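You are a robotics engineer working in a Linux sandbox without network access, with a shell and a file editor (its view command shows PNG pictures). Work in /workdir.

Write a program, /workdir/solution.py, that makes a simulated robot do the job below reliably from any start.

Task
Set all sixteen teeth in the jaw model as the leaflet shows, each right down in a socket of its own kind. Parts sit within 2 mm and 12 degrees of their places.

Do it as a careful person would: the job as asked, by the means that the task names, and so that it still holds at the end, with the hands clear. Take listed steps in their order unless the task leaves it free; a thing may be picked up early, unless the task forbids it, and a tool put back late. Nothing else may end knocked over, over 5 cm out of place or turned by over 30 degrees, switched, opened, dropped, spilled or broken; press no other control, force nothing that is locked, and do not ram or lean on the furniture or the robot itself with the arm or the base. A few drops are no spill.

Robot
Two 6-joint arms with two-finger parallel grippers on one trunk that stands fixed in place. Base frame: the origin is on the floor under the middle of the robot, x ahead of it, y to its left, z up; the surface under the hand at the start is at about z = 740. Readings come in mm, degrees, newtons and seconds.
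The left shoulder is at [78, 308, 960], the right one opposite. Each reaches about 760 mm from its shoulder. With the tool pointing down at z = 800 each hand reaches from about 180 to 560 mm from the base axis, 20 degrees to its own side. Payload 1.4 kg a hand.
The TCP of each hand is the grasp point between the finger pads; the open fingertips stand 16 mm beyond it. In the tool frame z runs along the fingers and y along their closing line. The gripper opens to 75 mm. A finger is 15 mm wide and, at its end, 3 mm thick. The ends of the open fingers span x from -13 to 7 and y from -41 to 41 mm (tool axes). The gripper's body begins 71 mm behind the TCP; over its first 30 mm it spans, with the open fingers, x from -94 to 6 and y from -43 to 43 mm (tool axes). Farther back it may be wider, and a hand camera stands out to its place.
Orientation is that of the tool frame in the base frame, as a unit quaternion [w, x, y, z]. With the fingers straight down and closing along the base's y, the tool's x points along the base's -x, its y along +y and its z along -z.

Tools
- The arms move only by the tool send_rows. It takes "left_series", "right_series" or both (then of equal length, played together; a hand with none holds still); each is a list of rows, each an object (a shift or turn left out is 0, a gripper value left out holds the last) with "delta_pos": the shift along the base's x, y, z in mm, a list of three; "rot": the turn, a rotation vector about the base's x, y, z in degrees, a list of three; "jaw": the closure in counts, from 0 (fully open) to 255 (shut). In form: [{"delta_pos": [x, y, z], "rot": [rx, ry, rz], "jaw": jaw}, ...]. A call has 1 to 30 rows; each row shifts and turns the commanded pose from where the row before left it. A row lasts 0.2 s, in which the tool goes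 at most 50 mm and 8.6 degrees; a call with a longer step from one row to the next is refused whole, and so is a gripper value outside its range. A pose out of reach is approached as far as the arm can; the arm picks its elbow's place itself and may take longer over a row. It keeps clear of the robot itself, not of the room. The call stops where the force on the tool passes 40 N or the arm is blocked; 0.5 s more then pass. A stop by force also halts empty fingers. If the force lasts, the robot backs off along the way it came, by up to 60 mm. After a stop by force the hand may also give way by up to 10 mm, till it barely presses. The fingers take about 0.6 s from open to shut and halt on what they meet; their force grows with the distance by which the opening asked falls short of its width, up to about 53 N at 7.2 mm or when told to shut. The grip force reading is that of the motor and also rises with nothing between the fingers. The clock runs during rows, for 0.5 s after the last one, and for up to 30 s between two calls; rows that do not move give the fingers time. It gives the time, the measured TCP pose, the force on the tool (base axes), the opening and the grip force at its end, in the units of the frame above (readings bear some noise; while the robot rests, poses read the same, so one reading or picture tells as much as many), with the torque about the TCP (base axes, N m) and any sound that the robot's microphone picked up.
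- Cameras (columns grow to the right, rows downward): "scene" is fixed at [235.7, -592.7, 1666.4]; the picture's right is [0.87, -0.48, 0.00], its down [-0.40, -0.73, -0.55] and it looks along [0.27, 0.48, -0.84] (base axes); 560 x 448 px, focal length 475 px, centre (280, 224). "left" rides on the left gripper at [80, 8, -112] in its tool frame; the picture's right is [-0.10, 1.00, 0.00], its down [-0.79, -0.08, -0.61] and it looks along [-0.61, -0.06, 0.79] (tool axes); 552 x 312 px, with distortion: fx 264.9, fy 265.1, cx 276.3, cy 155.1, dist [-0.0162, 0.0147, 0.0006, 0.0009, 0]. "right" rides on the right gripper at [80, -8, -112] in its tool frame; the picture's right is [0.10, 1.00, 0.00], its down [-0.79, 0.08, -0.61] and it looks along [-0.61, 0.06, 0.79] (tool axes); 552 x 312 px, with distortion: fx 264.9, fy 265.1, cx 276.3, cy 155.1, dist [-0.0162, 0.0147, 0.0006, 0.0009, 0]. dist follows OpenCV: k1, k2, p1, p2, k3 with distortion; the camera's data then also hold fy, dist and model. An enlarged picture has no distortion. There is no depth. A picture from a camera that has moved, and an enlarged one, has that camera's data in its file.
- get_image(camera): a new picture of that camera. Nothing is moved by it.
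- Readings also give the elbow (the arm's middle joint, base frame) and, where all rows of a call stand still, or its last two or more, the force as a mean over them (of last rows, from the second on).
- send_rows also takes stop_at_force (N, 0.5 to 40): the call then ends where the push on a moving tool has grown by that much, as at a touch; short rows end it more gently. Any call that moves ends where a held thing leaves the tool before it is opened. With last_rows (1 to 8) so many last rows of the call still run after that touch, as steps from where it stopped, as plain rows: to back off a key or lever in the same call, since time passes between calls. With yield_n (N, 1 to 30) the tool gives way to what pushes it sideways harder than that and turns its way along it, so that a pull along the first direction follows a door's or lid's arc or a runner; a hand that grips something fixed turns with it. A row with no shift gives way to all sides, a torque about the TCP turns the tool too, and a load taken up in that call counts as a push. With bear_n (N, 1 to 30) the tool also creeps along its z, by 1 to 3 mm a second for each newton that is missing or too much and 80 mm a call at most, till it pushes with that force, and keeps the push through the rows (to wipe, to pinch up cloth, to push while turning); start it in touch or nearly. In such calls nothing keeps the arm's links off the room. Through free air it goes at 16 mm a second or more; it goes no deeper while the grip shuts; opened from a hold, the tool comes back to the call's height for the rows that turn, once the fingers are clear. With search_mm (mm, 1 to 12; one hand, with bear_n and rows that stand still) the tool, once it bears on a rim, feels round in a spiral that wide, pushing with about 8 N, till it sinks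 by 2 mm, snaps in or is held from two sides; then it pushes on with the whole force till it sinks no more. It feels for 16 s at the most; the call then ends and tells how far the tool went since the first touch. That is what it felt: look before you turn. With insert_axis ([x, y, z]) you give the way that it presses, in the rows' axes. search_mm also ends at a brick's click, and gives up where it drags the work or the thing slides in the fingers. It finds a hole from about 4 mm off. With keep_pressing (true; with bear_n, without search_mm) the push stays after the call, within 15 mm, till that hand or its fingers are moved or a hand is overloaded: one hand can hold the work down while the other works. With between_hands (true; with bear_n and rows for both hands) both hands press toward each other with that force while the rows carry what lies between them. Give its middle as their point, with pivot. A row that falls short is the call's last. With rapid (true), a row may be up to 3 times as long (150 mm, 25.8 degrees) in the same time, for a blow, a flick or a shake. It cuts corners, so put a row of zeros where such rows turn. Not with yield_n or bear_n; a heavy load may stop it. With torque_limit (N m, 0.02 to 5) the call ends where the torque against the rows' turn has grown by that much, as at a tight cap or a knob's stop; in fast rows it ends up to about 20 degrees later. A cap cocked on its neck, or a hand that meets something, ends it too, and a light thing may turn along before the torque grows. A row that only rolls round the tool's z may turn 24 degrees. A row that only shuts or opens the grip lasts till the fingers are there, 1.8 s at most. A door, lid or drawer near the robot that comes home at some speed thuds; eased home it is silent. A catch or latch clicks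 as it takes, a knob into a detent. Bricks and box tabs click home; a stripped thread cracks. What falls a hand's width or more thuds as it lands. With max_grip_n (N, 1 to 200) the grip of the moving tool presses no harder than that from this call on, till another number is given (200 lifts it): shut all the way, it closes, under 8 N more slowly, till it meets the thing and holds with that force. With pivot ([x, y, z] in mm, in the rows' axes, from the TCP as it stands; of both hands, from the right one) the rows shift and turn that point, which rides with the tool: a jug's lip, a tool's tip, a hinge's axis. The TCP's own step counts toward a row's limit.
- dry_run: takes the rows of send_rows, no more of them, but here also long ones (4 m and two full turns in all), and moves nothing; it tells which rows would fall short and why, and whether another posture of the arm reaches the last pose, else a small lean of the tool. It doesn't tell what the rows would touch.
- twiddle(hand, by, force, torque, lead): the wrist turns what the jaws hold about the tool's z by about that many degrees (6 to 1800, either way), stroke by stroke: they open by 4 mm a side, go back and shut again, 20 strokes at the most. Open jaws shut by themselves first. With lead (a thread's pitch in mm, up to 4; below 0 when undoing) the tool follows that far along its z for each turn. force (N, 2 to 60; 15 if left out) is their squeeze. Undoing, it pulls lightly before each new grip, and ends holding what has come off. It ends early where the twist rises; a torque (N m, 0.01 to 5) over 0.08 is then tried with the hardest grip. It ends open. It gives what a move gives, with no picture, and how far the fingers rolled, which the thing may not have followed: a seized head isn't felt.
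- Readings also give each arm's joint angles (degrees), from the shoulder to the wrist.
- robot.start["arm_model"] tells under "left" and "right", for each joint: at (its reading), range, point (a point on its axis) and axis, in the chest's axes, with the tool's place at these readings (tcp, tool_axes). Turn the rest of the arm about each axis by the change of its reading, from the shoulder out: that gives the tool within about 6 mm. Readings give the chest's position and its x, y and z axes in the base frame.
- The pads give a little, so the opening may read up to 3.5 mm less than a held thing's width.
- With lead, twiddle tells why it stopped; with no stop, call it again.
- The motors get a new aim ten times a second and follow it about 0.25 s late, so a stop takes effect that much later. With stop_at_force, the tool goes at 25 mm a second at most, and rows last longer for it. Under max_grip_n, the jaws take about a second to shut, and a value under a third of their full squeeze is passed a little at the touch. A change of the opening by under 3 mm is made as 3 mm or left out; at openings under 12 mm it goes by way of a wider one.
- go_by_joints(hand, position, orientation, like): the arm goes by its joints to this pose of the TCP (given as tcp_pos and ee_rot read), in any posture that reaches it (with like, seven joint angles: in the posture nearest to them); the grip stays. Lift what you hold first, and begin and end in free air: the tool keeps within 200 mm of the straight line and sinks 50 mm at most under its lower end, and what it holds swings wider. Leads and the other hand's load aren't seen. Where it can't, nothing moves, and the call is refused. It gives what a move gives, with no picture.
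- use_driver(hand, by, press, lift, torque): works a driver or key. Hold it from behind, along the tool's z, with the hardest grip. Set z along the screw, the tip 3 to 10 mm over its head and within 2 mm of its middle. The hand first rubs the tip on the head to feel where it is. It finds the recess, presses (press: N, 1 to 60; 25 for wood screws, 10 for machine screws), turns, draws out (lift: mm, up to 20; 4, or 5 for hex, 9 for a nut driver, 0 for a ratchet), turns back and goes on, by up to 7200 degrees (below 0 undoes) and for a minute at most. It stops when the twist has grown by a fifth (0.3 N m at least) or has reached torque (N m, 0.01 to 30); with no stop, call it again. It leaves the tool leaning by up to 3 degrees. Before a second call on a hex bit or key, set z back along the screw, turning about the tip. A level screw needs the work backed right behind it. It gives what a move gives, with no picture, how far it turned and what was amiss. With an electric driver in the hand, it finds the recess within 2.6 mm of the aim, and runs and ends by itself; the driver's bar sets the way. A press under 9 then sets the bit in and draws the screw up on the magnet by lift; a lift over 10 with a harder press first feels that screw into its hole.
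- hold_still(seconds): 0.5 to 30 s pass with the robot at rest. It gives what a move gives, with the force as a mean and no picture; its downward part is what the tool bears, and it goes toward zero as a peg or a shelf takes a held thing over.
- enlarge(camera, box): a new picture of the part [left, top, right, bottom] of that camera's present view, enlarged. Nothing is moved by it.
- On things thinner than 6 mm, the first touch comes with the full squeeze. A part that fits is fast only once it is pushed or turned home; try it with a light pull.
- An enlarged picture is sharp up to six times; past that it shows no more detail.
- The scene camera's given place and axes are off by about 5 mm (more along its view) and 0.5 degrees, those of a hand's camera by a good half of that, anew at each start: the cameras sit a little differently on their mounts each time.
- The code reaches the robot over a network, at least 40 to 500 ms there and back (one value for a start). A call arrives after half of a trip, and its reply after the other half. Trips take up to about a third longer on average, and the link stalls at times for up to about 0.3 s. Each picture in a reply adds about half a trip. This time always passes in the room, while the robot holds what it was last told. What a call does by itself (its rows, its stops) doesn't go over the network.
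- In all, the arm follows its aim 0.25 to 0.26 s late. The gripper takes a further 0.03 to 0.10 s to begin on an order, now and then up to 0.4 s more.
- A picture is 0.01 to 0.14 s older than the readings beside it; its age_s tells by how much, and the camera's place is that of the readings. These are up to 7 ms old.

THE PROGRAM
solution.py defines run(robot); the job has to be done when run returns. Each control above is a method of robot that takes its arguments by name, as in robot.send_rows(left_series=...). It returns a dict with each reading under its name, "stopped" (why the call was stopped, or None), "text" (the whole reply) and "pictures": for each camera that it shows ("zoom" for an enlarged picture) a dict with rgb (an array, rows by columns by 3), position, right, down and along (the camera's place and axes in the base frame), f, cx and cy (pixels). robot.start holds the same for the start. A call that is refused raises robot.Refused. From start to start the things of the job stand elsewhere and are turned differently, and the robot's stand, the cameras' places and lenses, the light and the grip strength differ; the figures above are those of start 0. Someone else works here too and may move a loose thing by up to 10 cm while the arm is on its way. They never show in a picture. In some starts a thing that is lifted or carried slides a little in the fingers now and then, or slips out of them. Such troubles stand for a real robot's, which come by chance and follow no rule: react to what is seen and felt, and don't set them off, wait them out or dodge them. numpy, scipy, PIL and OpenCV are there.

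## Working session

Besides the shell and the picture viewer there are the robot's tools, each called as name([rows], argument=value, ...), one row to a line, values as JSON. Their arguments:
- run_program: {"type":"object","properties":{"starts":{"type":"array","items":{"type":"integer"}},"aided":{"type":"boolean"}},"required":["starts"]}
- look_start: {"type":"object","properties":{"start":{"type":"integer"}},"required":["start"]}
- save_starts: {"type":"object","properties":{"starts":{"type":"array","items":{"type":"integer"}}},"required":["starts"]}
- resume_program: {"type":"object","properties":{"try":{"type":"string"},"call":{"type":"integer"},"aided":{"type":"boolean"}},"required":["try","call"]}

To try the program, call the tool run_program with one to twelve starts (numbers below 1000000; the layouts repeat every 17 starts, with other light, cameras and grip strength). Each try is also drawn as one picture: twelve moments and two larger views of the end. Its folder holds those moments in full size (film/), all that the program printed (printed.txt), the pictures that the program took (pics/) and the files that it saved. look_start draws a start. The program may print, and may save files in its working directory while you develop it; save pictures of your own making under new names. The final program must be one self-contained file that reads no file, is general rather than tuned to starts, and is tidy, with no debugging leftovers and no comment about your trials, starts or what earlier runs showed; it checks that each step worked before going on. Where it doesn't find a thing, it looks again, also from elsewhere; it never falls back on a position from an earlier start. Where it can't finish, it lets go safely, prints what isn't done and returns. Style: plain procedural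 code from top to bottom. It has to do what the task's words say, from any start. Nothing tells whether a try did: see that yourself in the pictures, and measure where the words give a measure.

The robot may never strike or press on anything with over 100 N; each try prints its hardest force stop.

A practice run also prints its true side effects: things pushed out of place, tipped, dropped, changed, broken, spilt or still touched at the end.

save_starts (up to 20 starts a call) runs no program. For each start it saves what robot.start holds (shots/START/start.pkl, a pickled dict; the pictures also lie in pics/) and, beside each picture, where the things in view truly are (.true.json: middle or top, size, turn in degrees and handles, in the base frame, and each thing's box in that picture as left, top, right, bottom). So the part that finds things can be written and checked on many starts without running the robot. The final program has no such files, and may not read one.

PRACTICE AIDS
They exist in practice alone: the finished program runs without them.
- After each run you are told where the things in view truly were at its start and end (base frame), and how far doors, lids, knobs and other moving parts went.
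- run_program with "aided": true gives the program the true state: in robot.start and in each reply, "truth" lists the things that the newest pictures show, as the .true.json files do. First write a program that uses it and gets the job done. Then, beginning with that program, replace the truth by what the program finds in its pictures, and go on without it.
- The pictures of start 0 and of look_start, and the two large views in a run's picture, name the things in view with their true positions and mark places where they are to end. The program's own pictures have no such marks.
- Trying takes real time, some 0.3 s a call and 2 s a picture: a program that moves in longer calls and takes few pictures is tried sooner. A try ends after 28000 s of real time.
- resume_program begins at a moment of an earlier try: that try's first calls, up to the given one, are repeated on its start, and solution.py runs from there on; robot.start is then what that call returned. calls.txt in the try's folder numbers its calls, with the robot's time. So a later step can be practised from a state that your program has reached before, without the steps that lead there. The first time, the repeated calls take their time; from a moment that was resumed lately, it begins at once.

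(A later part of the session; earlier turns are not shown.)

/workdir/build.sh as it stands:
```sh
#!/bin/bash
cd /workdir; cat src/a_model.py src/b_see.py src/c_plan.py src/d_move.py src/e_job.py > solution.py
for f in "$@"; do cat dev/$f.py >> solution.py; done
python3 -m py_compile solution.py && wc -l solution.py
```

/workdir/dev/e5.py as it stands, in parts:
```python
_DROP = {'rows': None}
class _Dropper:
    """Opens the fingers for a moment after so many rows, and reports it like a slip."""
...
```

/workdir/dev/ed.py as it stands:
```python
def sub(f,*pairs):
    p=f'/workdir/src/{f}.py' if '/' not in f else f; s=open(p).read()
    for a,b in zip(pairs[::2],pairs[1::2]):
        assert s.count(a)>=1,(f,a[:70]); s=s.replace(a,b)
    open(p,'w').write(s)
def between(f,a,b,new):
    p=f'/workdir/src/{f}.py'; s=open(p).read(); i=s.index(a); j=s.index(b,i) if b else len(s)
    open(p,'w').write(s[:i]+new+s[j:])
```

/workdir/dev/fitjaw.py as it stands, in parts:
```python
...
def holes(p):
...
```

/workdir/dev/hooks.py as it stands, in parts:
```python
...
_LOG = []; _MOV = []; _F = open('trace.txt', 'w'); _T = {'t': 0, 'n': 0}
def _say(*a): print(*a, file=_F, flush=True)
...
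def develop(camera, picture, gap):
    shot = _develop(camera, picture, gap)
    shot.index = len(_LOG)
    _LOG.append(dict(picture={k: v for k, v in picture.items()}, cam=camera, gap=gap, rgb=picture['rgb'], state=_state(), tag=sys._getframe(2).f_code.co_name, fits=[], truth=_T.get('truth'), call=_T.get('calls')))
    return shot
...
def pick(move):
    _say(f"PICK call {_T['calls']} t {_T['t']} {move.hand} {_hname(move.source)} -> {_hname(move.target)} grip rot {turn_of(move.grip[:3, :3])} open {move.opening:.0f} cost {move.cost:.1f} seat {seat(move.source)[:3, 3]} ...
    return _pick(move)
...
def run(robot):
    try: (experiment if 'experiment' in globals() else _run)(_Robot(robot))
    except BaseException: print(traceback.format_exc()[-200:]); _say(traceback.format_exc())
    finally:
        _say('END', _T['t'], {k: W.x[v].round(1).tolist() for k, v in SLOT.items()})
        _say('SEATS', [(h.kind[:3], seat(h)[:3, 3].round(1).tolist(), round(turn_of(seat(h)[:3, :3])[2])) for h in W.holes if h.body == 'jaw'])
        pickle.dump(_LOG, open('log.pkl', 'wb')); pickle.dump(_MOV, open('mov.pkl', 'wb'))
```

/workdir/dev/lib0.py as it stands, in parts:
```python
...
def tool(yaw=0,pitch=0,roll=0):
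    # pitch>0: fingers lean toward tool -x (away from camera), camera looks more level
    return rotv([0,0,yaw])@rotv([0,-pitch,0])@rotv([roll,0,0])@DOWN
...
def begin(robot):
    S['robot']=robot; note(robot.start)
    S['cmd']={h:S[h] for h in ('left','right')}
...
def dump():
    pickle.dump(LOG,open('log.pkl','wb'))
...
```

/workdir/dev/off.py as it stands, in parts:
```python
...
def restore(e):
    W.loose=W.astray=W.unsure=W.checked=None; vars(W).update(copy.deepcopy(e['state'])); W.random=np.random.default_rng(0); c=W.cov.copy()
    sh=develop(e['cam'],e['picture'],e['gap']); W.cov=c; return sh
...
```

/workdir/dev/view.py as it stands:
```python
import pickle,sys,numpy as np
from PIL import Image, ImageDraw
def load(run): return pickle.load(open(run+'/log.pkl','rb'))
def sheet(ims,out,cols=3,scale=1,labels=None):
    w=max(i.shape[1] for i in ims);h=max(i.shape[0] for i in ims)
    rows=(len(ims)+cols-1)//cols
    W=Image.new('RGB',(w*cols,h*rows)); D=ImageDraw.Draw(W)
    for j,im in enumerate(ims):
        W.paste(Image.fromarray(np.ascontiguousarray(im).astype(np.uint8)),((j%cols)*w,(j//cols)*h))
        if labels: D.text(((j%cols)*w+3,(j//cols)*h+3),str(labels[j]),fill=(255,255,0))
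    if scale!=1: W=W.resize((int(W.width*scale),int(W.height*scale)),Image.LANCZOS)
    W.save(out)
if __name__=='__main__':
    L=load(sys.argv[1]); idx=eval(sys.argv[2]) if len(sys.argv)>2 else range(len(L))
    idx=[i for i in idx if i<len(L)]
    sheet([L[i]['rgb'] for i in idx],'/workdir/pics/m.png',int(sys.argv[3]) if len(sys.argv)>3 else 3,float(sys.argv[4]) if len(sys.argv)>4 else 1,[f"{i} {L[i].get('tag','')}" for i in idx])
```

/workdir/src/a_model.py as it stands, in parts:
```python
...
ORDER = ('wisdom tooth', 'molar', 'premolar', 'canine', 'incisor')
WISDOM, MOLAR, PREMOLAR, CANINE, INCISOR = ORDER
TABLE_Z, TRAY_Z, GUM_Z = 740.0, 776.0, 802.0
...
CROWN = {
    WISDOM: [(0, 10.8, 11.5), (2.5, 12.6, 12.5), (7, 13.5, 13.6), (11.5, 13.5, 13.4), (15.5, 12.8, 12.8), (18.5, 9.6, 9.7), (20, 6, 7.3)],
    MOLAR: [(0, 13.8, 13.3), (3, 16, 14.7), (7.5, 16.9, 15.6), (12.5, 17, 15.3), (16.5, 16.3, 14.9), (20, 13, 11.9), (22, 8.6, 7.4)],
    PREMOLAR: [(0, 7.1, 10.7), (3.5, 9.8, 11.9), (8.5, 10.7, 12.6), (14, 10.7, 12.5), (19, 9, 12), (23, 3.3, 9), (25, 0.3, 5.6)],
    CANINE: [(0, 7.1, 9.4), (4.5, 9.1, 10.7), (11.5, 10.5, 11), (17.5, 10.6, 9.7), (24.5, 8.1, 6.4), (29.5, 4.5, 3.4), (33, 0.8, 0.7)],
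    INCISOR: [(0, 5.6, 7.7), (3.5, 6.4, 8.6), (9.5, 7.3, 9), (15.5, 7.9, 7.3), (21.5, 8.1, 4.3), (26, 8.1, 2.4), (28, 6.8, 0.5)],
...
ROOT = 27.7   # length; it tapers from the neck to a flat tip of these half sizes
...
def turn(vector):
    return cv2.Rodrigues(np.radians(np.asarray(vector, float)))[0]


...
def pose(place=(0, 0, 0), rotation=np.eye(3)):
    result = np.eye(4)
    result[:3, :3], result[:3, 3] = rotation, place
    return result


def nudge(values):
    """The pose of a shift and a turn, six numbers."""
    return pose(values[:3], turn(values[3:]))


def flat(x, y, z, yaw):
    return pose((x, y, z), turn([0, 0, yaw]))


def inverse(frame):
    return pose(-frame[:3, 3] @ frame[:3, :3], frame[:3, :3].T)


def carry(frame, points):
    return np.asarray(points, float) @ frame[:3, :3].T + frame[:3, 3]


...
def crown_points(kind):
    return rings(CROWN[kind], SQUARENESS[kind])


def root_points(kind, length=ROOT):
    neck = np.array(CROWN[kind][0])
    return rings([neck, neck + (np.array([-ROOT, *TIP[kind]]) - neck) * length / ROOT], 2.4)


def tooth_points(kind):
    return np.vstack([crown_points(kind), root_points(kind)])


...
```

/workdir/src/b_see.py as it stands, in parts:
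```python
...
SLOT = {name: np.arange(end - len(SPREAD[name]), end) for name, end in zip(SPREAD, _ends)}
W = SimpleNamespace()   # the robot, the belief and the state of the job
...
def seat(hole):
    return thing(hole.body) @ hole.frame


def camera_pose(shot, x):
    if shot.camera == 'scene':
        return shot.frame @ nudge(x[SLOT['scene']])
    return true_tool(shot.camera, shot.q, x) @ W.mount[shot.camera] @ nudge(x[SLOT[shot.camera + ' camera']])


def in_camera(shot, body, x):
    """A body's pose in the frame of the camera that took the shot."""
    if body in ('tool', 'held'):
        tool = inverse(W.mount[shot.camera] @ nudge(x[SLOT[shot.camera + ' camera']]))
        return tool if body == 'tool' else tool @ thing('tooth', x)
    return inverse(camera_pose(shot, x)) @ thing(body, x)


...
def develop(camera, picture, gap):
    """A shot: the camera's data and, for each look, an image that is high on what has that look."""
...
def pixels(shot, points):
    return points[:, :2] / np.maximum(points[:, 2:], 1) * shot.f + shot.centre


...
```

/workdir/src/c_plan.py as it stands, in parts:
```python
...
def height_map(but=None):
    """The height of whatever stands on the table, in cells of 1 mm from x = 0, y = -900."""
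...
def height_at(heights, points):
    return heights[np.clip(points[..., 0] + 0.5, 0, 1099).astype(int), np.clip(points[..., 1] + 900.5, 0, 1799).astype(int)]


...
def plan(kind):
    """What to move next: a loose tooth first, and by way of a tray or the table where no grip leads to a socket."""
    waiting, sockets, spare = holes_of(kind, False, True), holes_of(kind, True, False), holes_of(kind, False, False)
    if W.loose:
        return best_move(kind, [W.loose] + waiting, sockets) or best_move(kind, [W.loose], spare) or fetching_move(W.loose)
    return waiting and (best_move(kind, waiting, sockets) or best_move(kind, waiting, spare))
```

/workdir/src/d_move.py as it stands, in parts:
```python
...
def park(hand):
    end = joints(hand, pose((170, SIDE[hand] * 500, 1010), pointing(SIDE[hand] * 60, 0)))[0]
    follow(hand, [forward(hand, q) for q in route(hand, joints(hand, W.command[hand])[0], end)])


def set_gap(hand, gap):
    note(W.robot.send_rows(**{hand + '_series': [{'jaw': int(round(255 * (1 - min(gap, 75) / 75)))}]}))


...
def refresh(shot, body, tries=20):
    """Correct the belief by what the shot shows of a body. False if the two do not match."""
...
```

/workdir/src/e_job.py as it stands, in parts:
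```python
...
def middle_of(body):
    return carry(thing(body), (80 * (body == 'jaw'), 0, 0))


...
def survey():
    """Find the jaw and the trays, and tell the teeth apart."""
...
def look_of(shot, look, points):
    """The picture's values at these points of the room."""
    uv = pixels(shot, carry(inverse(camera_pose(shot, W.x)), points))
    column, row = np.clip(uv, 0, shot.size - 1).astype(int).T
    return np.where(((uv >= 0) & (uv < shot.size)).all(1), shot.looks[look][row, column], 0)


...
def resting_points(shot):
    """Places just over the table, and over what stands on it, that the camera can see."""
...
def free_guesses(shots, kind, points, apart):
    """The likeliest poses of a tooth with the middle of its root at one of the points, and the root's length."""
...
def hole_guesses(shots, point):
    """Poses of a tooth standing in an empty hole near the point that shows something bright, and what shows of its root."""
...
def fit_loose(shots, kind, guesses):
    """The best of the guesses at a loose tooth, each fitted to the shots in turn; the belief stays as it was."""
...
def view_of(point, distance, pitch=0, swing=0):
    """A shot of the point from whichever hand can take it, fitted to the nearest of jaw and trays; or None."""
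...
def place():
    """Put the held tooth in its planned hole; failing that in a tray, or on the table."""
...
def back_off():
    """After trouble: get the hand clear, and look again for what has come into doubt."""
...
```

```bash
cd /workdir && python3 - <<'E'
exec(open('/workdir/dev/ed.py').read())
sub('/workdir/dev/hooks.py',
"picture={k: v for k, v in picture.items()}, cam=camera, gap=gap, rgb=picture['rgb'],", "picture={k: v for k, v in picture.items() if k != 'rgb'}, cam=camera, gap=gap, png=cv2.imencode('.png', picture['rgb'])[1],",
"pickle.dump(_LOG, open('log.pkl', 'wb')); pickle.dump(_MOV, open('mov.pkl', 'wb'))",
"""for k in range(0, len(_LOG), 60): pickle.dump(_LOG[k:k + 60], open(f'log{k // 60}.pkl', 'wb'))
        pickle.dump(_MOV, open('mov.pkl', 'wb'))""")
sub('/workdir/dev/view.py', "def load(run): return pickle.load(open(run+'/log.pkl','rb'))",
"""def load(run):
    import glob,cv2
    L=sum((pickle.load(open(f,'rb')) for f in sorted(glob.glob(run+'/log*.pkl'))),[])
    for e in L:
        if 'png' in e: e['rgb']=e['picture']['rgb']=cv2.imdecode(e.pop('png'),cv2.IMREAD_COLOR)
    return L""")
E
cat > dev/e8.py <<'E'


def experiment(robot):
    """Drop every tooth at some time, and take pictures of where it came to rest (aided)."""
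    begin(_Dropper(robot)); survey(); rnd = np.random.default_rng(int(abs(W.x[SLOT['jaw']][1]) * 100))
    known, cases = [], []
    def teeth():
        t = _T.get('truth') or []
        t = t['things'] if isinstance(t, dict) else t
        return [o for o in t if o['name'].endswith('tooth')]
    def new_ones(kind):
        old = known + [seat(h)[:3, 3] for h in W.holes if h.full]
        return [o for o in teeth() if o['name'].startswith(kind[:5]) and min(np.linalg.norm(np.array(o['centre']) - p) for p in old + [np.zeros(3)]) > 11]
    for kind in [ORDER[k] for k in (2, 4, 1, 3, 0, 2, 4, 1, 2, 4, 3, 0, 1)]:
        move = plan(kind)
        if not move: continue
        _DROP['rows'] = n = int(rnd.integers(7, 26))
        try:
            pick(move); place(); _say('NODROP', n); continue
        except Trouble as t:
            _say('DROPPED', kind, n, tool(move.hand)[:3, 3], t)
            if W.held: set_gap(move.hand, 60); W.held = None; W.astray = tool(move.hand)[:3, 3]
            W.unsure = None; back_off()
        finally: _DROP['rows'] = None
        if W.astray is None: continue
        try:
            last, wide, found = np.append(W.astray[:2], TRAY_Z), [], []
            for off in ((0, 0, 0), (-110, 60, 0), (100, -60, 0), (0, 200, 0), (0, -200, 0)):
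                sh = view_of(last + off, 330)
                if sh: wide.append(sh.index); found = found or new_ones(kind)
                if found and len(wide) > 1: break
            W.astray = None
            if not found: _say('LOST'); continue
            o = found[0]; p = np.array(o['centre']); close = []
            for pitch, swing in ((0, -30), (15, 35), (30, 0)):
                sh = view_of(p + rnd.normal(0, 8, 3), 230, pitch, swing)
                if sh: close.append(sh.index)
            _say('CASE', kind, o, wide, close); cases.append((kind, o, wide, close, last, list(known)))
            hole = [h for h in W.holes if np.linalg.norm(seat(h)[:3, 3] - p) < 11 and h.kind == kind]
            if hole: hole[0].full = True
            else: known.append(p)
            pickle.dump(cases, open('cases.pkl', 'wb'))
        except Trouble as t: _say('TROUBLE', t); back_off()
    park(W.active)
E
./build.sh hooks e5 e8
```

```text
1528 solution.py
```

run_program(starts=[0,2,5,30,7,11], aided=true)

```text
start 0: the program ran to its end; ended at 813 s after 383 calls; force stops 0; side effects: none; picture: runs/019_start0/film.png
truly, at the start (base frame, mm): incisor tooth middle [396.0, -395.0, 776.0], turned -74.0 degrees; incisor tooth middle [567.0, 264.0, 776.0], turned -91.0 degrees; incisor tooth middle [632.0, 204.0, 776.0], turned -91.0 degrees; incisor tooth middle [443.0, -321.0, 776.0], turned -74.0 degrees; canine tooth middle [635.0, 320.0, 778.0], turned -91.0 degrees; canine tooth middle [413.0, -451.0, 778.0], turned -74.0 degrees; premolar tooth middle [566.0, 206.0, 774.0], turned -91.0 degrees; premolar tooth middle [363.0, -284.0, 774.0], turned -74.0 degrees; premolar tooth middle [460.0, -376.0, 774.0], turned -74.0 degrees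; premolar tooth middle [630.0, 146.0, 774.0], turned -91.0 degrees; molar tooth middle [569.0, 322.0, 773.0], turned -91.0 degrees; molar tooth middle [476.0, -432.0, 773.0], turned -74.0 degrees; molar tooth middle [380.0, -339.0, 773.0], turned -74.0 degrees; molar tooth middle [633.0, 262.0, 773.0], turned -91.0 degrees; wisdom tooth middle [427.0, -265.0, 772.0], turned -74.0 degrees; wisdom tooth middle [564.0, 148.0, 772.0], turned -91.0 degrees
truly, at the end (base frame, mm): incisor tooth middle [396.0, -395.0, 776.0], turned -74.0 degrees; incisor tooth middle [509.0, 57.0, 762.0], turned -124.0 degrees; incisor tooth middle [458.0, -8.0, 746.0], turned 54.0 degrees; incisor tooth middle [415.0, -125.0, 746.0], turned -81.0 degrees; canine tooth middle [603.0, 258.0, 784.0], turned -43.0 degrees; canine tooth middle [486.0, -225.0, 748.0], turned 115.0 degrees; premolar tooth middle [655.0, 69.0, 751.0], turned -69.0 degrees; premolar tooth middle [337.0, -186.0, 748.0], turned 23.0 degrees; premolar tooth middle [427.0, -393.0, 784.0], turned -49.0 degrees; premolar tooth middle [630.0, 146.0, 774.0], turned -91.0 degrees; molar tooth middle [551.0, 281.0, 789.0], turned -157.0 degrees; molar tooth middle [499.0, -270.0, 765.0], turned -10.0 degrees; molar tooth middle [388.0, -203.0, 753.0], turned 81.0 degrees; molar tooth middle [633.0, 262.0, 773.0], turned -91.0 degrees; wisdom tooth middle [416.0, -277.0, 786.0], turned -149.0 degrees; wisdom tooth middle [589.0, 78.0, 751.0], turned 96.0 degrees

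start 2: the program ran to its end; ended at 790 s after 402 calls; force stops 0; side effects: none; picture: runs/019_start2/film.png
truly, at the start (base frame, mm): incisor tooth middle [474.0, -309.0, 776.0], turned -80.0 degrees; incisor tooth middle [503.0, 351.0, 776.0], turned -79.0 degrees; incisor tooth middle [579.0, 306.0, 776.0], turned -79.0 degrees; incisor tooth middle [528.0, -240.0, 776.0], turned -79.0 degrees; canine tooth middle [557.0, 420.0, 778.0], turned -79.0 degrees; canine tooth middle [484.0, -366.0, 778.0], turned -79.0 degrees; premolar tooth middle [514.0, 294.0, 774.0], turned -79.0 degrees; premolar tooth middle [453.0, -195.0, 774.0], turned -79.0 degrees; premolar tooth middle [539.0, -297.0, 774.0], turned -79.0 degrees; premolar tooth middle [589.0, 249.0, 774.0], turned -79.0 degrees; molar tooth middle [492.0, 408.0, 773.0], turned -79.0 degrees; molar tooth middle [549.0, -354.0, 773.0], turned -79.0 degrees; molar tooth middle [463.0, -252.0, 773.0], turned -79.0 degrees; molar tooth middle [568.0, 363.0, 773.0], turned -79.0 degrees; wisdom tooth middle [518.0, -183.0, 772.0], turned -79.0 degrees; wisdom tooth middle [524.0, 237.0, 772.0], turned -79.0 degrees
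truly, at the end (base frame, mm): incisor tooth middle [458.0, -330.0, 782.0], turned -58.0 degrees; incisor tooth middle [503.0, 351.0, 776.0], turned -79.0 degrees; incisor tooth middle [496.0, 85.0, 762.0], turned -89.0 degrees; incisor tooth middle [626.0, -132.0, 746.0], turned 168.0 degrees; canine tooth middle [534.0, 367.0, 784.0], turned -49.0 degrees; canine tooth middle [536.0, -276.0, 784.0], turned 82.0 degrees; premolar tooth middle [453.0, -195.0, 774.0], turned -80.0 degrees; premolar tooth middle [471.0, -20.0, 766.0], turned -15.0 degrees; premolar tooth middle [645.0, 231.0, 748.0], turned 52.0 degrees; molar tooth middle [351.0, 223.0, 753.0], turned -135.0 degrees; molar tooth middle [420.0, -154.0, 753.0], turned -53.0 degrees; molar tooth middle [463.0, -252.0, 773.0], turned -80.0 degrees; molar tooth middle [550.0, 330.0, 801.0], turned -72.0 degrees; wisdom tooth middle [577.0, 96.0, 812.0], turned 69.0 degrees; wisdom tooth middle [418.0, 200.0, 751.0], turned -120.0 degrees; yellow filler cap middle [317.0, 679.0, 748.0], turned 4.0 degrees

start 5: the program ran to its end; ended at 769 s after 405 calls; force stops 0; side effects: none; picture: runs/019_start5/film.png
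truly, at the start (base frame, mm): incisor tooth middle [496.0, -308.0, 776.0], turned -81.0 degrees; incisor tooth middle [521.0, 378.0, 776.0], turned -63.0 degrees; incisor tooth middle [606.0, 355.0, 776.0], turned -63.0 degrees; incisor tooth middle [552.0, -241.0, 776.0], turned -81.0 degrees; canine tooth middle [554.0, 459.0, 778.0], turned -63.0 degrees; canine tooth middle [505.0, -365.0, 778.0], turned -81.0 degrees; premolar tooth middle [547.0, 326.0, 774.0], turned -63.0 degrees; premolar tooth middle [478.0, -194.0, 774.0], turned -81.0 degrees; premolar tooth middle [561.0, -298.0, 774.0], turned -81.0 degrees; premolar tooth middle [632.0, 303.0, 774.0], turned -63.0 degrees; molar tooth middle [495.0, 429.0, 773.0], turned -63.0 degrees; molar tooth middle [570.0, -355.0, 773.0], turned -81.0 degrees; molar tooth middle [487.0, -251.0, 773.0], turned -81.0 degrees; molar tooth middle [580.0, 407.0, 773.0], turned -63.0 degrees; wisdom tooth middle [543.0, -183.0, 772.0], turned -81.0 degrees; wisdom tooth middle [573.0, 274.0, 772.0], turned -63.0 degrees
truly, at the end (base frame, mm): incisor tooth middle [517.0, -299.0, 782.0], turned -160.0 degrees; incisor tooth middle [521.0, 378.0, 776.0], turned -63.0 degrees; incisor tooth middle [428.0, 314.0, 746.0], turned -76.0 degrees; incisor tooth middle [650.0, -143.0, 746.0], turned -139.0 degrees; canine tooth middle [468.0, 124.0, 766.0], turned -105.0 degrees; canine tooth middle [420.0, -231.0, 748.0], turned 146.0 degrees; premolar tooth middle [460.0, 185.0, 748.0], turned -179.0 degrees; premolar tooth middle [478.0, -194.0, 774.0], turned -81.0 degrees; premolar tooth middle [521.0, -213.0, 784.0], turned -64.0 degrees; premolar tooth middle [591.0, 171.0, 764.0], turned 28.0 degrees; molar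 tooth middle [386.0, 473.0, 753.0], turned -149.0 degrees; molar tooth middle [492.0, -124.0, 753.0], turned -82.0 degrees; molar tooth middle [487.0, -251.0, 773.0], turned -81.0 degrees; molar tooth middle [590.0, 208.0, 753.0], turned -78.0 degrees; wisdom tooth middle [535.0, -101.0, 750.0], turned -179.0 degrees; wisdom tooth middle [506.0, 231.0, 750.0], turned 26.0 degrees

start 30: the program ran to its end; ended at 750 s after 378 calls; force stops 0; side effects: none; picture: runs/019_start30/film.png
truly, at the start (base frame, mm): incisor tooth middle [497.0, -208.0, 776.0], turned -96.0 degrees; incisor tooth middle [455.0, 466.0, 776.0], turned -88.0 degrees; incisor tooth middle [523.0, 410.0, 776.0], turned -88.0 degrees; incisor tooth middle [569.0, -157.0, 776.0], turned -96.0 degrees; canine tooth middle [519.0, 526.0, 778.0], turned -88.0 degrees; canine tooth middle [491.0, -265.0, 778.0], turned -96.0 degrees; premolar tooth middle [457.0, 408.0, 774.0], turned -88.0 degrees; premolar tooth middle [509.0, -92.0, 774.0], turned -96.0 degrees; premolar tooth middle [563.0, -214.0, 774.0], turned -96.0 degrees; premolar tooth middle [525.0, 352.0, 774.0], turned -88.0 degrees; molar tooth middle [453.0, 524.0, 773.0], turned -88.0 degrees; molar tooth middle [557.0, -272.0, 773.0], turned -96.0 degrees; molar tooth middle [503.0, -150.0, 773.0], turned -96.0 degrees; molar tooth middle [521.0, 468.0, 773.0], turned -88.0 degrees; wisdom tooth middle [574.0, -99.0, 772.0], turned -96.0 degrees; wisdom tooth middle [459.0, 350.0, 772.0], turned -88.0 degrees
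truly, at the end (base frame, mm): incisor tooth middle [445.0, 132.0, 746.0], turned -49.0 degrees; incisor tooth middle [455.0, 466.0, 776.0], turned -88.0 degrees; incisor tooth middle [495.0, 360.0, 782.0], turned -85.0 degrees; incisor tooth middle [463.0, 8.0, 746.0], turned 124.0 degrees; canine tooth middle [485.0, 190.0, 764.0], turned -60.0 degrees; canine tooth middle [447.0, -294.0, 750.0], turned -154.0 degrees; premolar tooth middle [432.0, 351.0, 784.0], turned 41.0 degrees; premolar tooth middle [509.0, -92.0, 774.0], turned -95.0 degrees; premolar tooth middle [466.0, -59.0, 750.0], turned -32.0 degrees; premolar tooth middle [605.0, 331.0, 750.0], turned 170.0 degrees; molar tooth middle [434.0, 514.0, 801.0], turned -88.0 degrees; molar tooth middle [362.0, -241.0, 753.0], turned -163.0 degrees; molar tooth middle [503.0, -150.0, 773.0], turned -98.0 degrees; molar tooth middle [543.0, 409.0, 789.0], turned 11.0 degrees; wisdom tooth middle [753.0, -28.0, 750.0], turned -108.0 degrees; wisdom tooth middle [450.0, 300.0, 752.0], turned 116.0 degrees

start 7: the program ran to its end; ended at 900 s after 408 calls; force stops 0; side effects: none; picture: runs/019_start7/film.png
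truly, at the start (base frame, mm): incisor tooth middle [438.0, -206.0, 776.0], turned -88.0 degrees; incisor tooth middle [424.0, 443.0, 776.0], turned -41.0 degrees; incisor tooth middle [511.0, 454.0, 776.0], turned -41.0 degrees; incisor tooth middle [503.0, -146.0, 776.0], turned -88.0 degrees; canine tooth middle [424.0, 531.0, 778.0], turned -41.0 degrees; canine tooth middle [440.0, -264.0, 778.0], turned -88.0 degrees; premolar tooth middle [467.0, 404.0, 774.0], turned -41.0 degrees; premolar tooth middle [435.0, -90.0, 774.0], turned -88.0 degrees; premolar tooth middle [504.0, -204.0, 774.0], turned -88.0 degrees; premolar tooth middle [555.0, 416.0, 774.0], turned -41.0 degrees; molar tooth middle [380.0, 481.0, 773.0], turned -41.0 degrees; molar tooth middle [506.0, -262.0, 773.0], turned -88.0 degrees; molar tooth middle [437.0, -148.0, 773.0], turned -88.0 degrees; molar tooth middle [467.0, 492.0, 773.0], turned -41.0 degrees; wisdom tooth middle [501.0, -88.0, 772.0], turned -88.0 degrees; wisdom tooth middle [511.0, 366.0, 772.0], turned -41.0 degrees
truly, at the end (base frame, mm): incisor tooth middle [438.0, -206.0, 776.0], turned -88.0 degrees; incisor tooth middle [356.0, 397.0, 746.0], turned 55.0 degrees; incisor tooth middle [409.0, 73.0, 746.0], turned 47.0 degrees; incisor tooth middle [378.0, -31.0, 746.0], turned 90.0 degrees; canine tooth middle [486.0, 220.0, 786.0], turned -29.0 degrees; canine tooth middle [414.0, -37.0, 748.0], turned 0.0 degrees; premolar tooth middle [447.0, 399.0, 802.0], turned -42.0 degrees; premolar tooth middle [581.0, -37.0, 748.0], turned -12.0 degrees; premolar tooth middle [697.0, -159.0, 748.0], turned 54.0 degrees; premolar tooth middle [554.0, 416.0, 774.0], turned -41.0 degrees; molar tooth middle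 [364.0, 302.0, 753.0], turned -20.0 degrees; molar tooth middle [506.0, -262.0, 773.0], turned -88.0 degrees; molar tooth middle [441.0, 27.0, 753.0], turned -54.0 degrees; molar tooth middle [422.0, 331.0, 765.0], turned 175.0 degrees; wisdom tooth middle [452.0, -24.0, 750.0], turned -13.0 degrees; wisdom tooth middle [472.0, 319.0, 751.0], turned -15.0 degrees

start 11: the program ran to its end; ended at 704 s after 393 calls; force stops 0; side effects: none; picture: runs/019_start11/film.png
truly, at the start (base frame, mm): incisor tooth middle [459.0, -216.0, 776.0], turned -66.0 degrees; incisor tooth middle [363.0, 407.0, 776.0], turned -42.0 degrees; incisor tooth middle [450.0, 417.0, 776.0], turned -42.0 degrees; incisor tooth middle [495.0, -136.0, 776.0], turned -66.0 degrees; canine tooth middle [365.0, 495.0, 778.0], turned -42.0 degrees; canine tooth middle [482.0, -269.0, 778.0], turned -66.0 degrees; premolar tooth middle [406.0, 368.0, 774.0], turned -42.0 degrees; premolar tooth middle [411.0, -111.0, 774.0], turned -66.0 degrees; premolar tooth middle [519.0, -189.0, 774.0], turned -66.0 degrees; premolar tooth middle [493.0, 378.0, 774.0], turned -42.0 degrees; molar tooth middle [320.0, 446.0, 773.0], turned -42.0 degrees; molar tooth middle [543.0, -242.0, 773.0], turned -66.0 degrees; molar tooth middle [435.0, -163.0, 773.0], turned -66.0 degrees; molar tooth middle [407.0, 456.0, 773.0], turned -42.0 degrees; wisdom tooth middle [471.0, -83.0, 772.0], turned -66.0 degrees; wisdom tooth middle [449.0, 329.0, 772.0], turned -42.0 degrees
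truly, at the end (base frame, mm): incisor tooth middle [453.0, -179.0, 782.0], turned 14.0 degrees; incisor tooth middle [303.0, 356.0, 746.0], turned 74.0 degrees; incisor tooth middle [460.0, 351.0, 782.0], turned 141.0 degrees; incisor tooth middle [495.0, -136.0, 776.0], turned -66.0 degrees; canine tooth middle [462.0, 252.0, 761.0], turned -62.0 degrees; canine tooth middle [511.0, -185.0, 784.0], turned -89.0 degrees; premolar tooth middle [406.0, 368.0, 774.0], turned -42.0 degrees; premolar tooth middle [403.0, -104.0, 802.0], turned -65.0 degrees; premolar tooth middle [433.0, 43.0, 766.0], turned -12.0 degrees; premolar tooth middle [467.0, 266.0, 748.0], turned 56.0 degrees; molar tooth middle [282.0, 400.0, 753.0], turned -31.0 degrees; molar tooth middle [542.0, -242.0, 773.0], turned -66.0 degrees; molar tooth middle [524.0, 130.0, 769.0], turned 112.0 degrees; molar tooth middle [502.0, 381.0, 801.0], turned -121.0 degrees; wisdom tooth middle [475.0, -96.0, 786.0], turned -73.0 degrees; wisdom tooth middle [423.0, 276.0, 750.0], turned -124.0 degrees
```

```bash
cd /workdir && cat > dev/cases.py <<'E'
exec(open('/workdir/dev/off.py').read())
import glob,os
def cases():
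    out=[]
    for run in sorted(glob.glob('/workdir/runs/019_*')):
        L=load(run)
        for kind,o,wide,close,last,known in pickle.load(open(run+'/cases.pkl','rb')):
            out.append(SimpleNamespace(run=run.split('_')[1],kind=kind,o=o,p=np.array(o['centre']),wide=wide,close=close,last=last,known=known,L=L))
    return out
def shots_of(c,idx):
    """Replay these views from the state before the first, as view_of would."""
    shots=[]
    for n,i in enumerate(idx):
        e=c.L[i]
        if n==0: sh=restore(e)
        else: W.play=copy.deepcopy(e['state']['play']); sh=develop(e['cam'],e['picture'],e['gap'])
        sh.index=i; W.held=None
        refresh(sh, min(W.found, key=lambda body: np.linalg.norm(middle_of(body) - c.p)), 4); shots.append(sh)
    return shots
def centre(kind,frame): return carry(frame,(0,0,(CROWN[kind][-1][0]-ROOT)/2))
def crop(sh,p,im=None,k=1,r=48,size=150):
    uv=pixels(sh,carry(inverse(camera_pose(sh,W.x)),[p]))[0]*k
    im=np.clip(sh.rgb,0,255).astype(np.uint8) if im is None else im
    return cv2.resize(cv2.getRectSubPix(im,(2*r*k,2*r*k),tuple(map(float,uv))),(size,size),interpolation=cv2.INTER_AREA if 2*r*k>size else cv2.INTER_CUBIC)
E
cat > dev/t31.py <<'E'
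exec(open('/workdir/dev/cases.py').read())
C=cases(); ims=[];lab=[]
for n,c in enumerate(C):
    sh=shots_of(c,(c.close or c.wide)[:1])[0]; ims.append(crop(sh,c.p,size=125)); lab.append(f"{n} {c.kind[:3]} t{c.o['tilt']} v{len(c.close)}")
sheet(ims,'/workdir/pics/m.png',12,1,lab); print(len(C))
E
python3 dev/t31.py; grep -c LOST runs/019*/trace.txt
```

```text
78
runs/019_start0/trace.txt:0
runs/019_start11/trace.txt:0
runs/019_start2/trace.txt:0
runs/019_start30/trace.txt:0
runs/019_start5/trace.txt:0
runs/019_start7/trace.txt:0
```

View /workdir/pics/m.png

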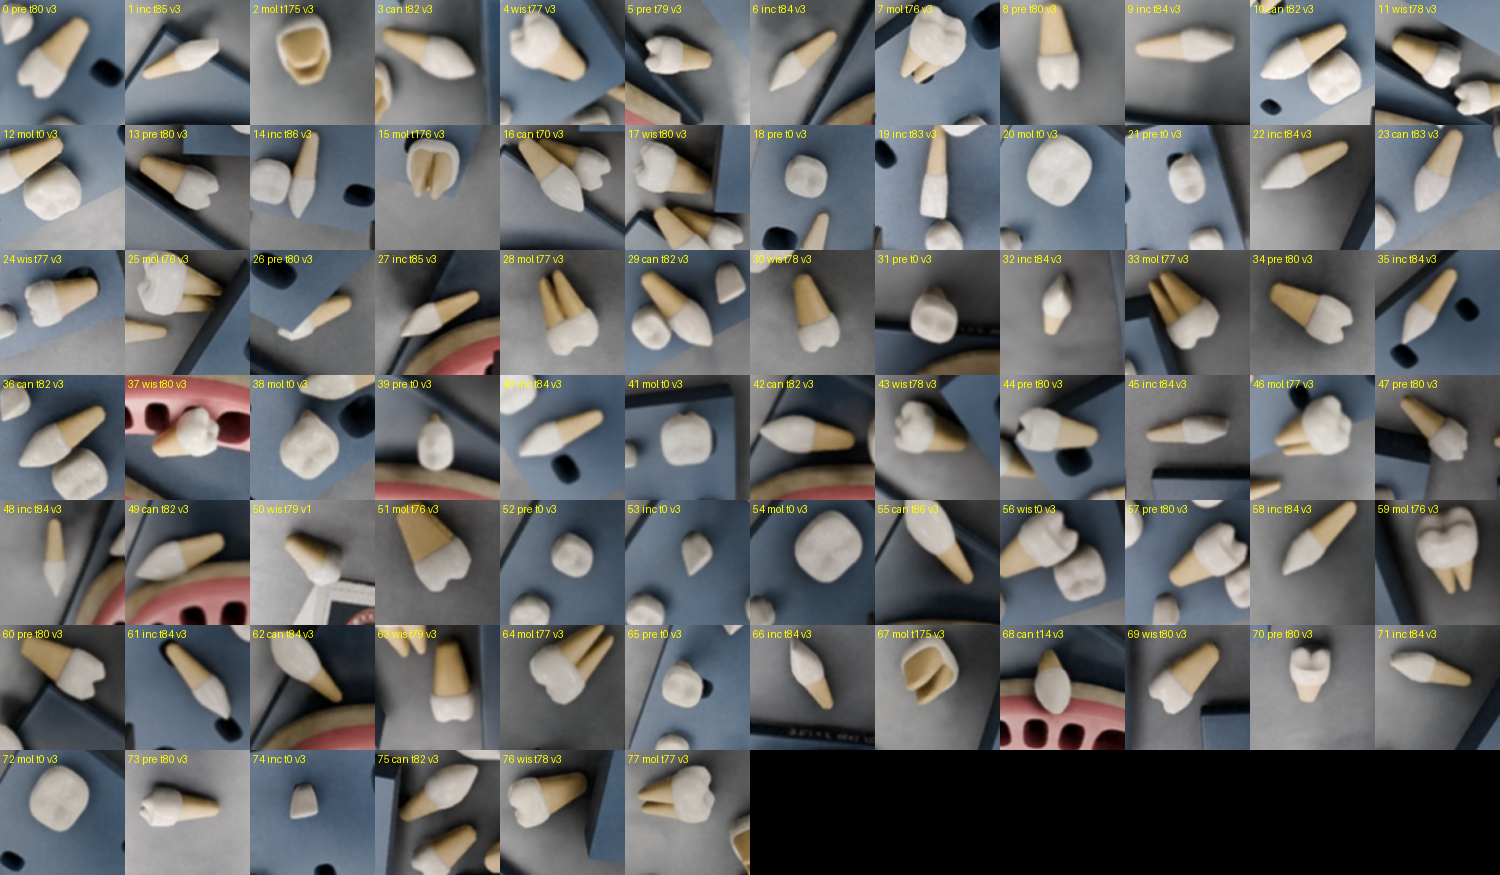

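```bash
cd /workdir && cat > dev/t32.py <<'E'
exec(open('/workdir/dev/cases.py').read())
if len(sys.argv)>1 and sys.argv[1]!='-': exec(open(sys.argv[1]).read())
from multiprocessing import Pool
C=cases()
def frame_of(s): return s.tooth@nudge(s.x[SLOT['tooth']])
def err(c,s):
    if not s.share: return 999,0,0
    F=frame_of(s); return np.linalg.norm(centre(c.kind,F)-c.p-c.bias), np.degrees(np.arccos(F[2,2]))-c.o['tilt'], (np.degrees(np.arctan2(F[1,0],F[0,0]))-c.o['yaw']+90)%180-90
def bias(c):
    """Belief frame minus true frame, from the nearest teeth in holes."""
    T=[np.array(o['centre']) for e in c.L[:12] for o in ((e['truth']['things'] if isinstance(e['truth'],dict) else e['truth']) or []) if o['name'].endswith('tooth')]
    hs=sorted([seat(h)[:3,3] for h in W.holes if h.body!='jaw'],key=lambda p:np.linalg.norm(p-c.p))[:8]
    d=[min((h-t for t in T),key=np.linalg.norm) for h in hs]; return np.median(d,0)*[1,1,0]
if 'sight' not in globals():
    def sight(shots,kind,place):
        if len(shots)==1: return fit_loose(shots, kind, free_guesses(shots, kind, resting_points(shots[0]), 40) + hole_guesses(shots, place))
        points = place + np.mgrid[-44:45:4, -44:45:4, -32:33:4].reshape(3, -1).T
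        return fit_loose(shots, kind, free_guesses(shots, kind, points, 14) + hole_guesses(shots, place))
def job(n):
    c=C[n]; t0=time.time(); txt=f"{n:2d} {c.kind[:3]} t{c.o['tilt']:3d} z{c.p[2]:.0f} wide"; okw=False
    for i in c.wide:
        sh=shots_of(c,[i]); c.bias=bias(c); s=sight(sh,c.kind,c.last); e=err(c,s)[0]
        other=s.share and min([np.linalg.norm(centre(c.kind,frame_of(s))-k) for k in c.known]+[99])<25
        txt+=f" {s.share:.2f}{'+' if e<25 else 'o' if other else '-'}"; okw|=e<25 and s.share>0.55
    sh=shots_of(c,c.close[:NV]); s=sight(sh,c.kind,c.p+[5,-5,3]); e=err(c,s)
    txt+=f" | close {s.share:.2f} d {e[0]:.1f} tilt {e[1]:.0f} yaw {e[2]:.0f} [{time.time()-t0:.1f}s]"
    return txt,okw,s.share,e
NV=globals().get('NV',2)
if __name__=='__main__':
    idx=eval(sys.argv[2]) if len(sys.argv)>2 else range(len(C))
    with Pool(2) as p: R=p.map(job,idx,1)
    for txt,okw,sh,e in R:
        if len(sys.argv)>2 or ('-' in txt.split('|')[0] and not okw) or ('+' in txt and not okw) or sh<0.6 or e[0]>5 or abs(e[1])>8 or abs(e[2])>35: print(txt)
    print('wide',sum(r[1] for r in R),'close',sum(r[2]>0.5 and r[3][0]<5 and abs(r[3][1])<10 for r in R),'of',len(R),'median d',np.median([r[3][0] for r in R]))
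E
OMP_NUM_THREADS=1 python3 dev/t32.py
```

```text
 2 mol t175 z765 wide 0.61+ 0.40- | close 0.25 d 10.5 tilt -100 yaw 34 [1.5s]
 5 pre t 79 z751 wide 0.89+ 0.68o | close 0.90 d 7.7 tilt -3 yaw -5 [3.1s]
 6 inc t 84 z746 wide 0.63+ 0.67+ | close 0.86 d 4.5 tilt 3 yaw 70 [3.0s]
 9 inc t 84 z746 wide 0.95+ 0.77o | close 0.89 d 2.1 tilt 2 yaw -63 [1.8s]
12 mol t  0 z773 wide 0.49o 0.84o | close 0.37 d 29.6 tilt 69 yaw 36 [2.3s]
15 mol t176 z801 wide 0.61- 0.63o | close 0.35 d 24.3 tilt -22 yaw -90 [2.2s]
18 pre t  0 z774 wide 0.74- 0.46- | close 0.49 d 57.0 tilt 66 yaw 89 [1.6s]
19 inc t 83 z784 wide 0.95- 0.43- | close 0.99 d 0.5 tilt -1 yaw -0 [1.5s]
20 mol t  0 z773 wide 0.52- 0.60- | close 0.00 d 999.0 tilt 0 yaw 0 [1.3s]
21 pre t  0 z802 wide 0.74+ 0.63o | close 0.00 d 999.0 tilt 0 yaw 0 [1.5s]
22 inc t 84 z746 wide 0.90o 0.75+ | close 0.93 d 6.1 tilt 4 yaw 63 [1.8s]
26 pre t 80 z748 wide 0.43+ 0.00- | close 0.40 d 3.7 tilt -2 yaw -73 [1.5s]
28 mol t 77 z753 wide 0.37o 0.34- | close 0.82 d 0.8 tilt -2 yaw -1 [1.9s]
31 pre t  0 z766 wide 0.65o 0.75o | close 0.30 d 26.1 tilt 119 yaw -16 [2.2s]
33 mol t 77 z753 wide 0.73o 0.52- | close 0.75 d 4.1 tilt -4 yaw 3 [2.0s]
38 mol t  0 z801 wide 0.54o 0.61- | close 0.28 d 41.5 tilt 68 yaw -4 [1.6s]
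39 pre t  0 z782 wide 0.57- 0.75+ | close 0.40 d 17.6 tilt 69 yaw -23 [1.9s]
41 mol t  0 z801 wide 0.53- 0.57+ | close 0.46 d 16.3 tilt 14 yaw -9 [1.9s]
45 inc t 84 z746 wide 0.94+ 0.88+ | close 0.66 d 3.1 tilt 9 yaw 64 [1.6s]
46 mol t 77 z789 wide 0.83o 0.55o | close 0.82 d 3.9 tilt -1 yaw -56 [1.9s]
49 can t 82 z764 wide 0.88o 0.93- | close 0.87 d 3.1 tilt -0 yaw -4 [2.2s]
50 wis t 79 z750 wide 0.73o 0.72o | close 0.42 d 7.6 tilt -11 yaw 79 [1.9s]
51 mol t 76 z753 wide 0.49- 0.43o | close 0.71 d 1.6 tilt -2 yaw 14 [2.0s]
52 pre t  0 z774 wide 0.93- 0.63- | close 0.00 d 999.0 tilt 0 yaw 0 [0.8s]
53 inc t  0 z776 wide 0.46- 0.96- | close 0.00 d 999.0 tilt 0 yaw 0 [0.6s]
54 mol t  0 z773 wide 0.62- 0.37- | close 0.00 d 999.0 tilt 0 yaw 0 [0.7s]
56 wis t  0 z772 wide 0.90- 0.89- | close 0.81 d 32.6 tilt 80 yaw -76 [1.8s]
57 pre t 80 z784 wide 0.82- 0.84o | close 0.92 d 4.0 tilt -3 yaw -1 [1.7s]
59 mol t 76 z753 wide 0.60- 0.52+ | close 0.60 d 3.1 tilt -0 yaw -3 [1.8s]
60 pre t 80 z748 wide 0.92+ 0.88- | close 0.84 d 5.1 tilt 3 yaw -4 [1.7s]
63 wis t 79 z750 wide 0.88+ 0.88+ | close 0.62 d 2.7 tilt -10 yaw -37 [1.7s]
65 pre t  0 z802 wide 0.66+ 0.60+ | close 0.35 d 25.2 tilt 9 yaw 16 [0.9s]
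67 mol t175 z765 wide 0.49- 0.50- | close 0.18 d 27.8 tilt -17 yaw -62 [1.5s]
71 inc t 84 z746 wide 0.97+ 0.94+ | close 0.85 d 1.3 tilt -3 yaw 54 [1.9s]
72 mol t  0 z773 wide 0.51o 0.49o | close 0.00 d 999.0 tilt 0 yaw 0 [1.2s]
73 pre t 80 z748 wide 0.76+ 0.65o | close 0.00 d 999.0 tilt 0 yaw 0 [1.0s]
74 inc t  0 z776 wide 0.94o 0.65o | close 0.00 d 999.0 tilt 0 yaw 0 [1.8s]
76 wis t 78 z751 wide 0.86+ 0.95+ | close 0.88 d 0.5 tilt -2 yaw -79 [1.8s]
wide 50 close 54 of 78 median d 2.7932826636475534
```

```bash
cd /workdir && python3 - <<'E'
exec(open('/workdir/dev/ed.py').read())
sub('/workdir/dev/cases.py', "    return out\ndef shots_of", """    out=[c for c in out if not (c.o['tilt']==0 and 771<c.p[2]<779)]
    L=load('/workdir/runs/018_start5')
    out.append(SimpleNamespace(run='018_5',kind=MOLAR,o=dict(tilt=60,yaw=-41),p=np.array([504,-49,769.]),wide=[41,43,44],close=[45,46],last=np.array([520,-30,776.]),known=[],L=L))
    return out
def shots_of""")
sub('/workdir/dev/t32.py', "    hs=sorted(", "    if not T: return np.array([-3,0,0])\n    hs=sorted(")
E
cat > dev/n1.py <<'E'
def resting_poses(kind):
    """The ways a tooth comes to rest on a level place: on its root, on its crown or on a side."""
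    ways = [(yaw, tilt, 0) for tilt in (0, 180) for yaw in range(0, 180, 45)] + [(yaw, 80, roll) for yaw in range(0, 360, 15) for roll in (0, 90)]
    turns = [turn([0, 0, yaw]) @ turn([0, tilt, 0]) @ turn([0, 0, roll]) for yaw, tilt, roll in ways]
    return [pose((0, 0, -(tooth_points(kind) @ rotation[2]).min()), rotation) for rotation in turns]


def resting_points(shot, middle, span):
    """Points on the table and on what stands on it, within span of the middle, that the shot may show."""
    heights, points = height_map(), []
    grid = np.mgrid[-span:span:4, -span:span:4, 0:1].reshape(3, -1).T + middle * [1, 1, 0]
    for level in (TABLE_Z, TABLE_Z + 13, TRAY_Z, GUM_Z):
        near = cv2.dilate((heights == level).astype(np.uint8), np.ones((21, 21)))
        points.append(grid[height_at(near, grid) > 0] + [0, 0, level])
    points = np.vstack(points)
    sight = camera_pose(shot, W.x)[:3, 3] - points
    rays = points + np.linspace(10, 70, 7)[:, None, None] * sight / sight[:, 2:]
    return points[(height_at(heights, rays) < rays[..., 2] + 25).all(0) & (look_of(shot, 'finger', points) < 0)]


PATCH = np.mgrid[-42:43:3, -42:43:3, 0:1].reshape(3, -1).T


def silhouette(kind, frame):
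    """A tooth at this pose as seen along z on a patch: 1 on its crown, 2 on its root."""
    image = np.zeros((29, 29), np.uint8)
    for label, points in [(1, crown_points(kind)), (2, root_points(kind))][::1 if frame[2, 2] > 0 else -1]:
        points = carry(frame, points)
        cells = points[:, 1::-1] / (3 + points[:, 2:] / 90) + 14
        cv2.fillConvexPoly(image, cv2.convexHull(np.round(16 * cells).astype(np.int32)), label, shift=4)
    return image


def standing_out(patches, masks, least):
    """For each patch and mask, how cleanly the patch is higher inside the mask than round it; 1 at best."""
    rims = np.array([cv2.dilate(mask.astype(np.uint8), np.ones((5, 5))) for mask in masks]) - masks
    inner, outer = ((area / (area.sum((1, 2), keepdims=True) + 1e-9)).reshape(len(masks), -1).T.astype(np.float32) for area in (masks, rims))
    mean = patches @ (inner + outer) / 2
    return patches @ (inner - outer) / 2 / np.sqrt(abs(patches ** 2 @ (inner + outer) / 2 - mean ** 2) + least ** 2)


def free_guesses(shot, kind, middle, span, count=8, apart=30):
    points, poses = resting_points(shot, middle, span), resting_poses(kind)
    sight = points - camera_pose(shot, W.x)[:3, 3]
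    bearings = np.degrees(np.arctan2(sight[:, 1], sight[:, 0]))
    slopes = np.round(np.degrees(np.arccos(-sight[:, 2] / np.linalg.norm(sight, axis=1))), -1)
    scores = np.zeros((len(points), len(poses)))
    r, g, b = shot.rgb.transpose(2, 0, 1)
    shot.looks['tan2'] = np.clip((g - b) / (r + 10), 0, 0.25)
    known = np.zeros(shot.size[::-1], np.uint8)
    for hole in W.holes:
        if hole.full:
            seen = carry(in_camera(shot, hole.body, W.x) @ hole.frame, crown_points(hole.kind))
            if seen[:, 2].min() > 15: cv2.fillConvexPoly(known, cv2.convexHull(np.round(pixels(shot, seen)).astype(np.int32)), 1)
    shot.looks['known'] = known
    for slope in np.unique(slopes):
        own, view = slopes == slope, pose((0, 0, 15), turn([0, 180 - slope, 0]))
        labels = np.array([silhouette(kind, inverse(view) @ frame) for frame in poses])
        spots = (carry(view, PATCH) @ Rotation.from_euler('z', -bearings[own, None], degrees=True).as_matrix() + points[own, None]).reshape(-1, 3)
        white, tan, old = (look_of(shot, look, spots).reshape(own.sum(), -1).astype(np.float32) for look in ('crown', 'tan2', 'known'))
        crown, root = standing_out(white, labels == 1, 10), standing_out(tan, labels == 2, 0.03)
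        shown = np.minimum((labels == 2).sum((1, 2)) / 20, 1)
        inner = (labels == 1).reshape(len(labels), -1)
        scores[own] = (crown + shown * root + (1 - shown) * 0.3) / 2 - 0.25 * shown * abs(crown - root) - old @ inner.T / inner.sum(1) / 2
    guesses, axes = [], np.array([frame[:3, 2] for frame in poses])
    while scores.size and scores.max() > 0.3 and len(guesses) < count:
        i, k = np.unravel_index(scores.argmax(), scores.shape)
        guesses.append((flat(*points[i], bearings[i]) @ poses[k], ROOT, scores[i, k]))
        scores[np.linalg.norm(points - points[i], axis=1)[:, None] + 20 * np.linalg.norm(axes - axes[k], axis=1) < apart] = 0
    return guesses
E
cat > dev/t33.py <<'E'
exec(open('/workdir/dev/t32.py').read().split("def job")[0])
def job(n):
    c=C[n]; txt=f"{n:2d} {c.kind[:3]} t{c.o['tilt']:3d} z{c.p[2]:.0f}"; t0=time.time(); ranks=[]
    for i in c.wide+c.close:
        sh=shots_of(c,[i])[0]; c.bias=bias(c)
        G=free_guesses(sh,c.kind,*((c.last,300) if i in c.wide else (c.p+[5,-5,3],60)))
        G=[g for g in G if min([np.linalg.norm(centre(c.kind,g[0])-k) for k in c.known]+[99])>30 or np.linalg.norm(centre(c.kind,g[0])-c.p-c.bias)<18]
        ok=[np.linalg.norm(centre(c.kind,g[0])-c.p-c.bias)<18 and abs(np.degrees(np.arccos(g[0][2,2]))-c.o['tilt'])<30 for g in G]
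        far=[g[2] for g in G if np.linalg.norm(centre(c.kind,g[0])-c.p-c.bias)>50]
        txt+=(' |' if i==(c.close+[0])[0] else '')+(f"  #{ok.index(True)} {G[ok.index(True)][2]:.2f}" if any(ok) else '  -- ----')+(f"/{max(far):.2f}" if far else '/    ')
        ranks.append((i in c.wide,ok.index(True) if any(ok) else 9))
    return txt+f' {time.time()-t0:.1f}s',ranks
with Pool(2) as p: R=p.map(job,range(len(C)),1)
for t,r in R:
    if min(k for w,k in r if w)>0 or sorted([k for w,k in r if not w]+[9])[1]>0: print(t)
print(np.bincount([k for t,r in R for w,k in r if w]),np.bincount([k for t,r in R for w,k in r if not w]))
E
OMP_NUM_THREADS=1 timeout 575 python3 dev/t33.py dev/n1.py
```

```text
 2 mol t175 z765  #2 0.41/0.41  -- ----/0.49 |  #1 0.43/0.38  #0 0.58/0.32  -- ----/0.35 5.2s
13 inc t 86 z782  #3 0.46/0.60  #5 0.40/0.45 |  #0 0.52/0.48  #0 0.43/      #0 0.37/0.33 5.4s
17 inc t 83 z784  #1 0.55/0.58  #3 0.48/0.55 |  #0 0.61/0.32  #0 0.67/      #0 0.49/     5.4s
20 can t 83 z784  #1 0.60/0.70  #1 0.62/0.71 |  #0 0.68/      #0 0.71/0.32  #0 0.51/0.37 5.4s
23 pre t 80 z748  #3 0.41/0.48  -- ----/0.50 |  #0 0.47/0.37  #1 0.39/      -- ----/0.33 6.5s
25 mol t 77 z753  -- ----/0.50  -- ----/0.52 |  #0 0.67/0.33  #0 0.73/0.32  #0 0.72/0.32 6.6s
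30 mol t 77 z753  -- ----/0.45  -- ----/0.46 |  #0 0.72/      #0 0.70/0.52  #0 0.68/0.32 6.6s
36 pre t  0 z782  #0 0.61/0.39  #0 0.68/0.52 |  #2 0.53/0.35  -- ----/0.35  #0 0.78/0.59 7.0s
46 can t 82 z764  -- ----/0.56  -- ----/0.61 |  #0 0.60/0.48  #0 0.66/0.34  #0 0.61/0.46 6.5s
47 wis t 79 z750  #1 0.43/0.44  -- ----/0.57 |  #1 0.42/0.39 4.8s
48 mol t 76 z753  -- ----/0.47  -- ----/0.44 |  #0 0.70/0.37  #0 0.74/0.35  #0 0.67/     5.9s
50 pre t 80 z784  -- ----/0.70  -- ----/0.67 |  #0 0.58/0.31  #0 0.49/      -- ----/0.38 6.0s
51 inc t 84 z746  -- ----/0.69  -- ----/0.78 |  #0 0.62/0.43  #0 0.62/      #0 0.61/0.40 5.8s
53 pre t 80 z748  #1 0.77/0.77  #1 0.73/0.74 |  #0 0.80/0.63  #0 0.73/0.59  #0 0.60/0.54 6.8s
55 can t 84 z766  -- ----/0.76  -- ----/0.71 |  #0 0.70/0.32  #0 0.77/0.45  #0 0.55/0.42 5.8s
63 pre t 80 z748  #1 0.48/0.51  -- ----/0.50 |  #0 0.34/      #0 0.67/      #0 0.44/0.37 7.4s
65 pre t 80 z748  #3 0.48/0.59  -- ----/0.50 |  #0 0.45/      #2 0.32/      #0 0.37/     6.9s
66 can t 82 z748  #0 0.59/0.51  #0 0.65/0.47 |  #0 0.63/      -- ----/0.53  #3 0.45/     6.4s
[88 17  2  4  0  1  1  0  0 28] [185  10   2   3   0   0   1   0   0   6]
```

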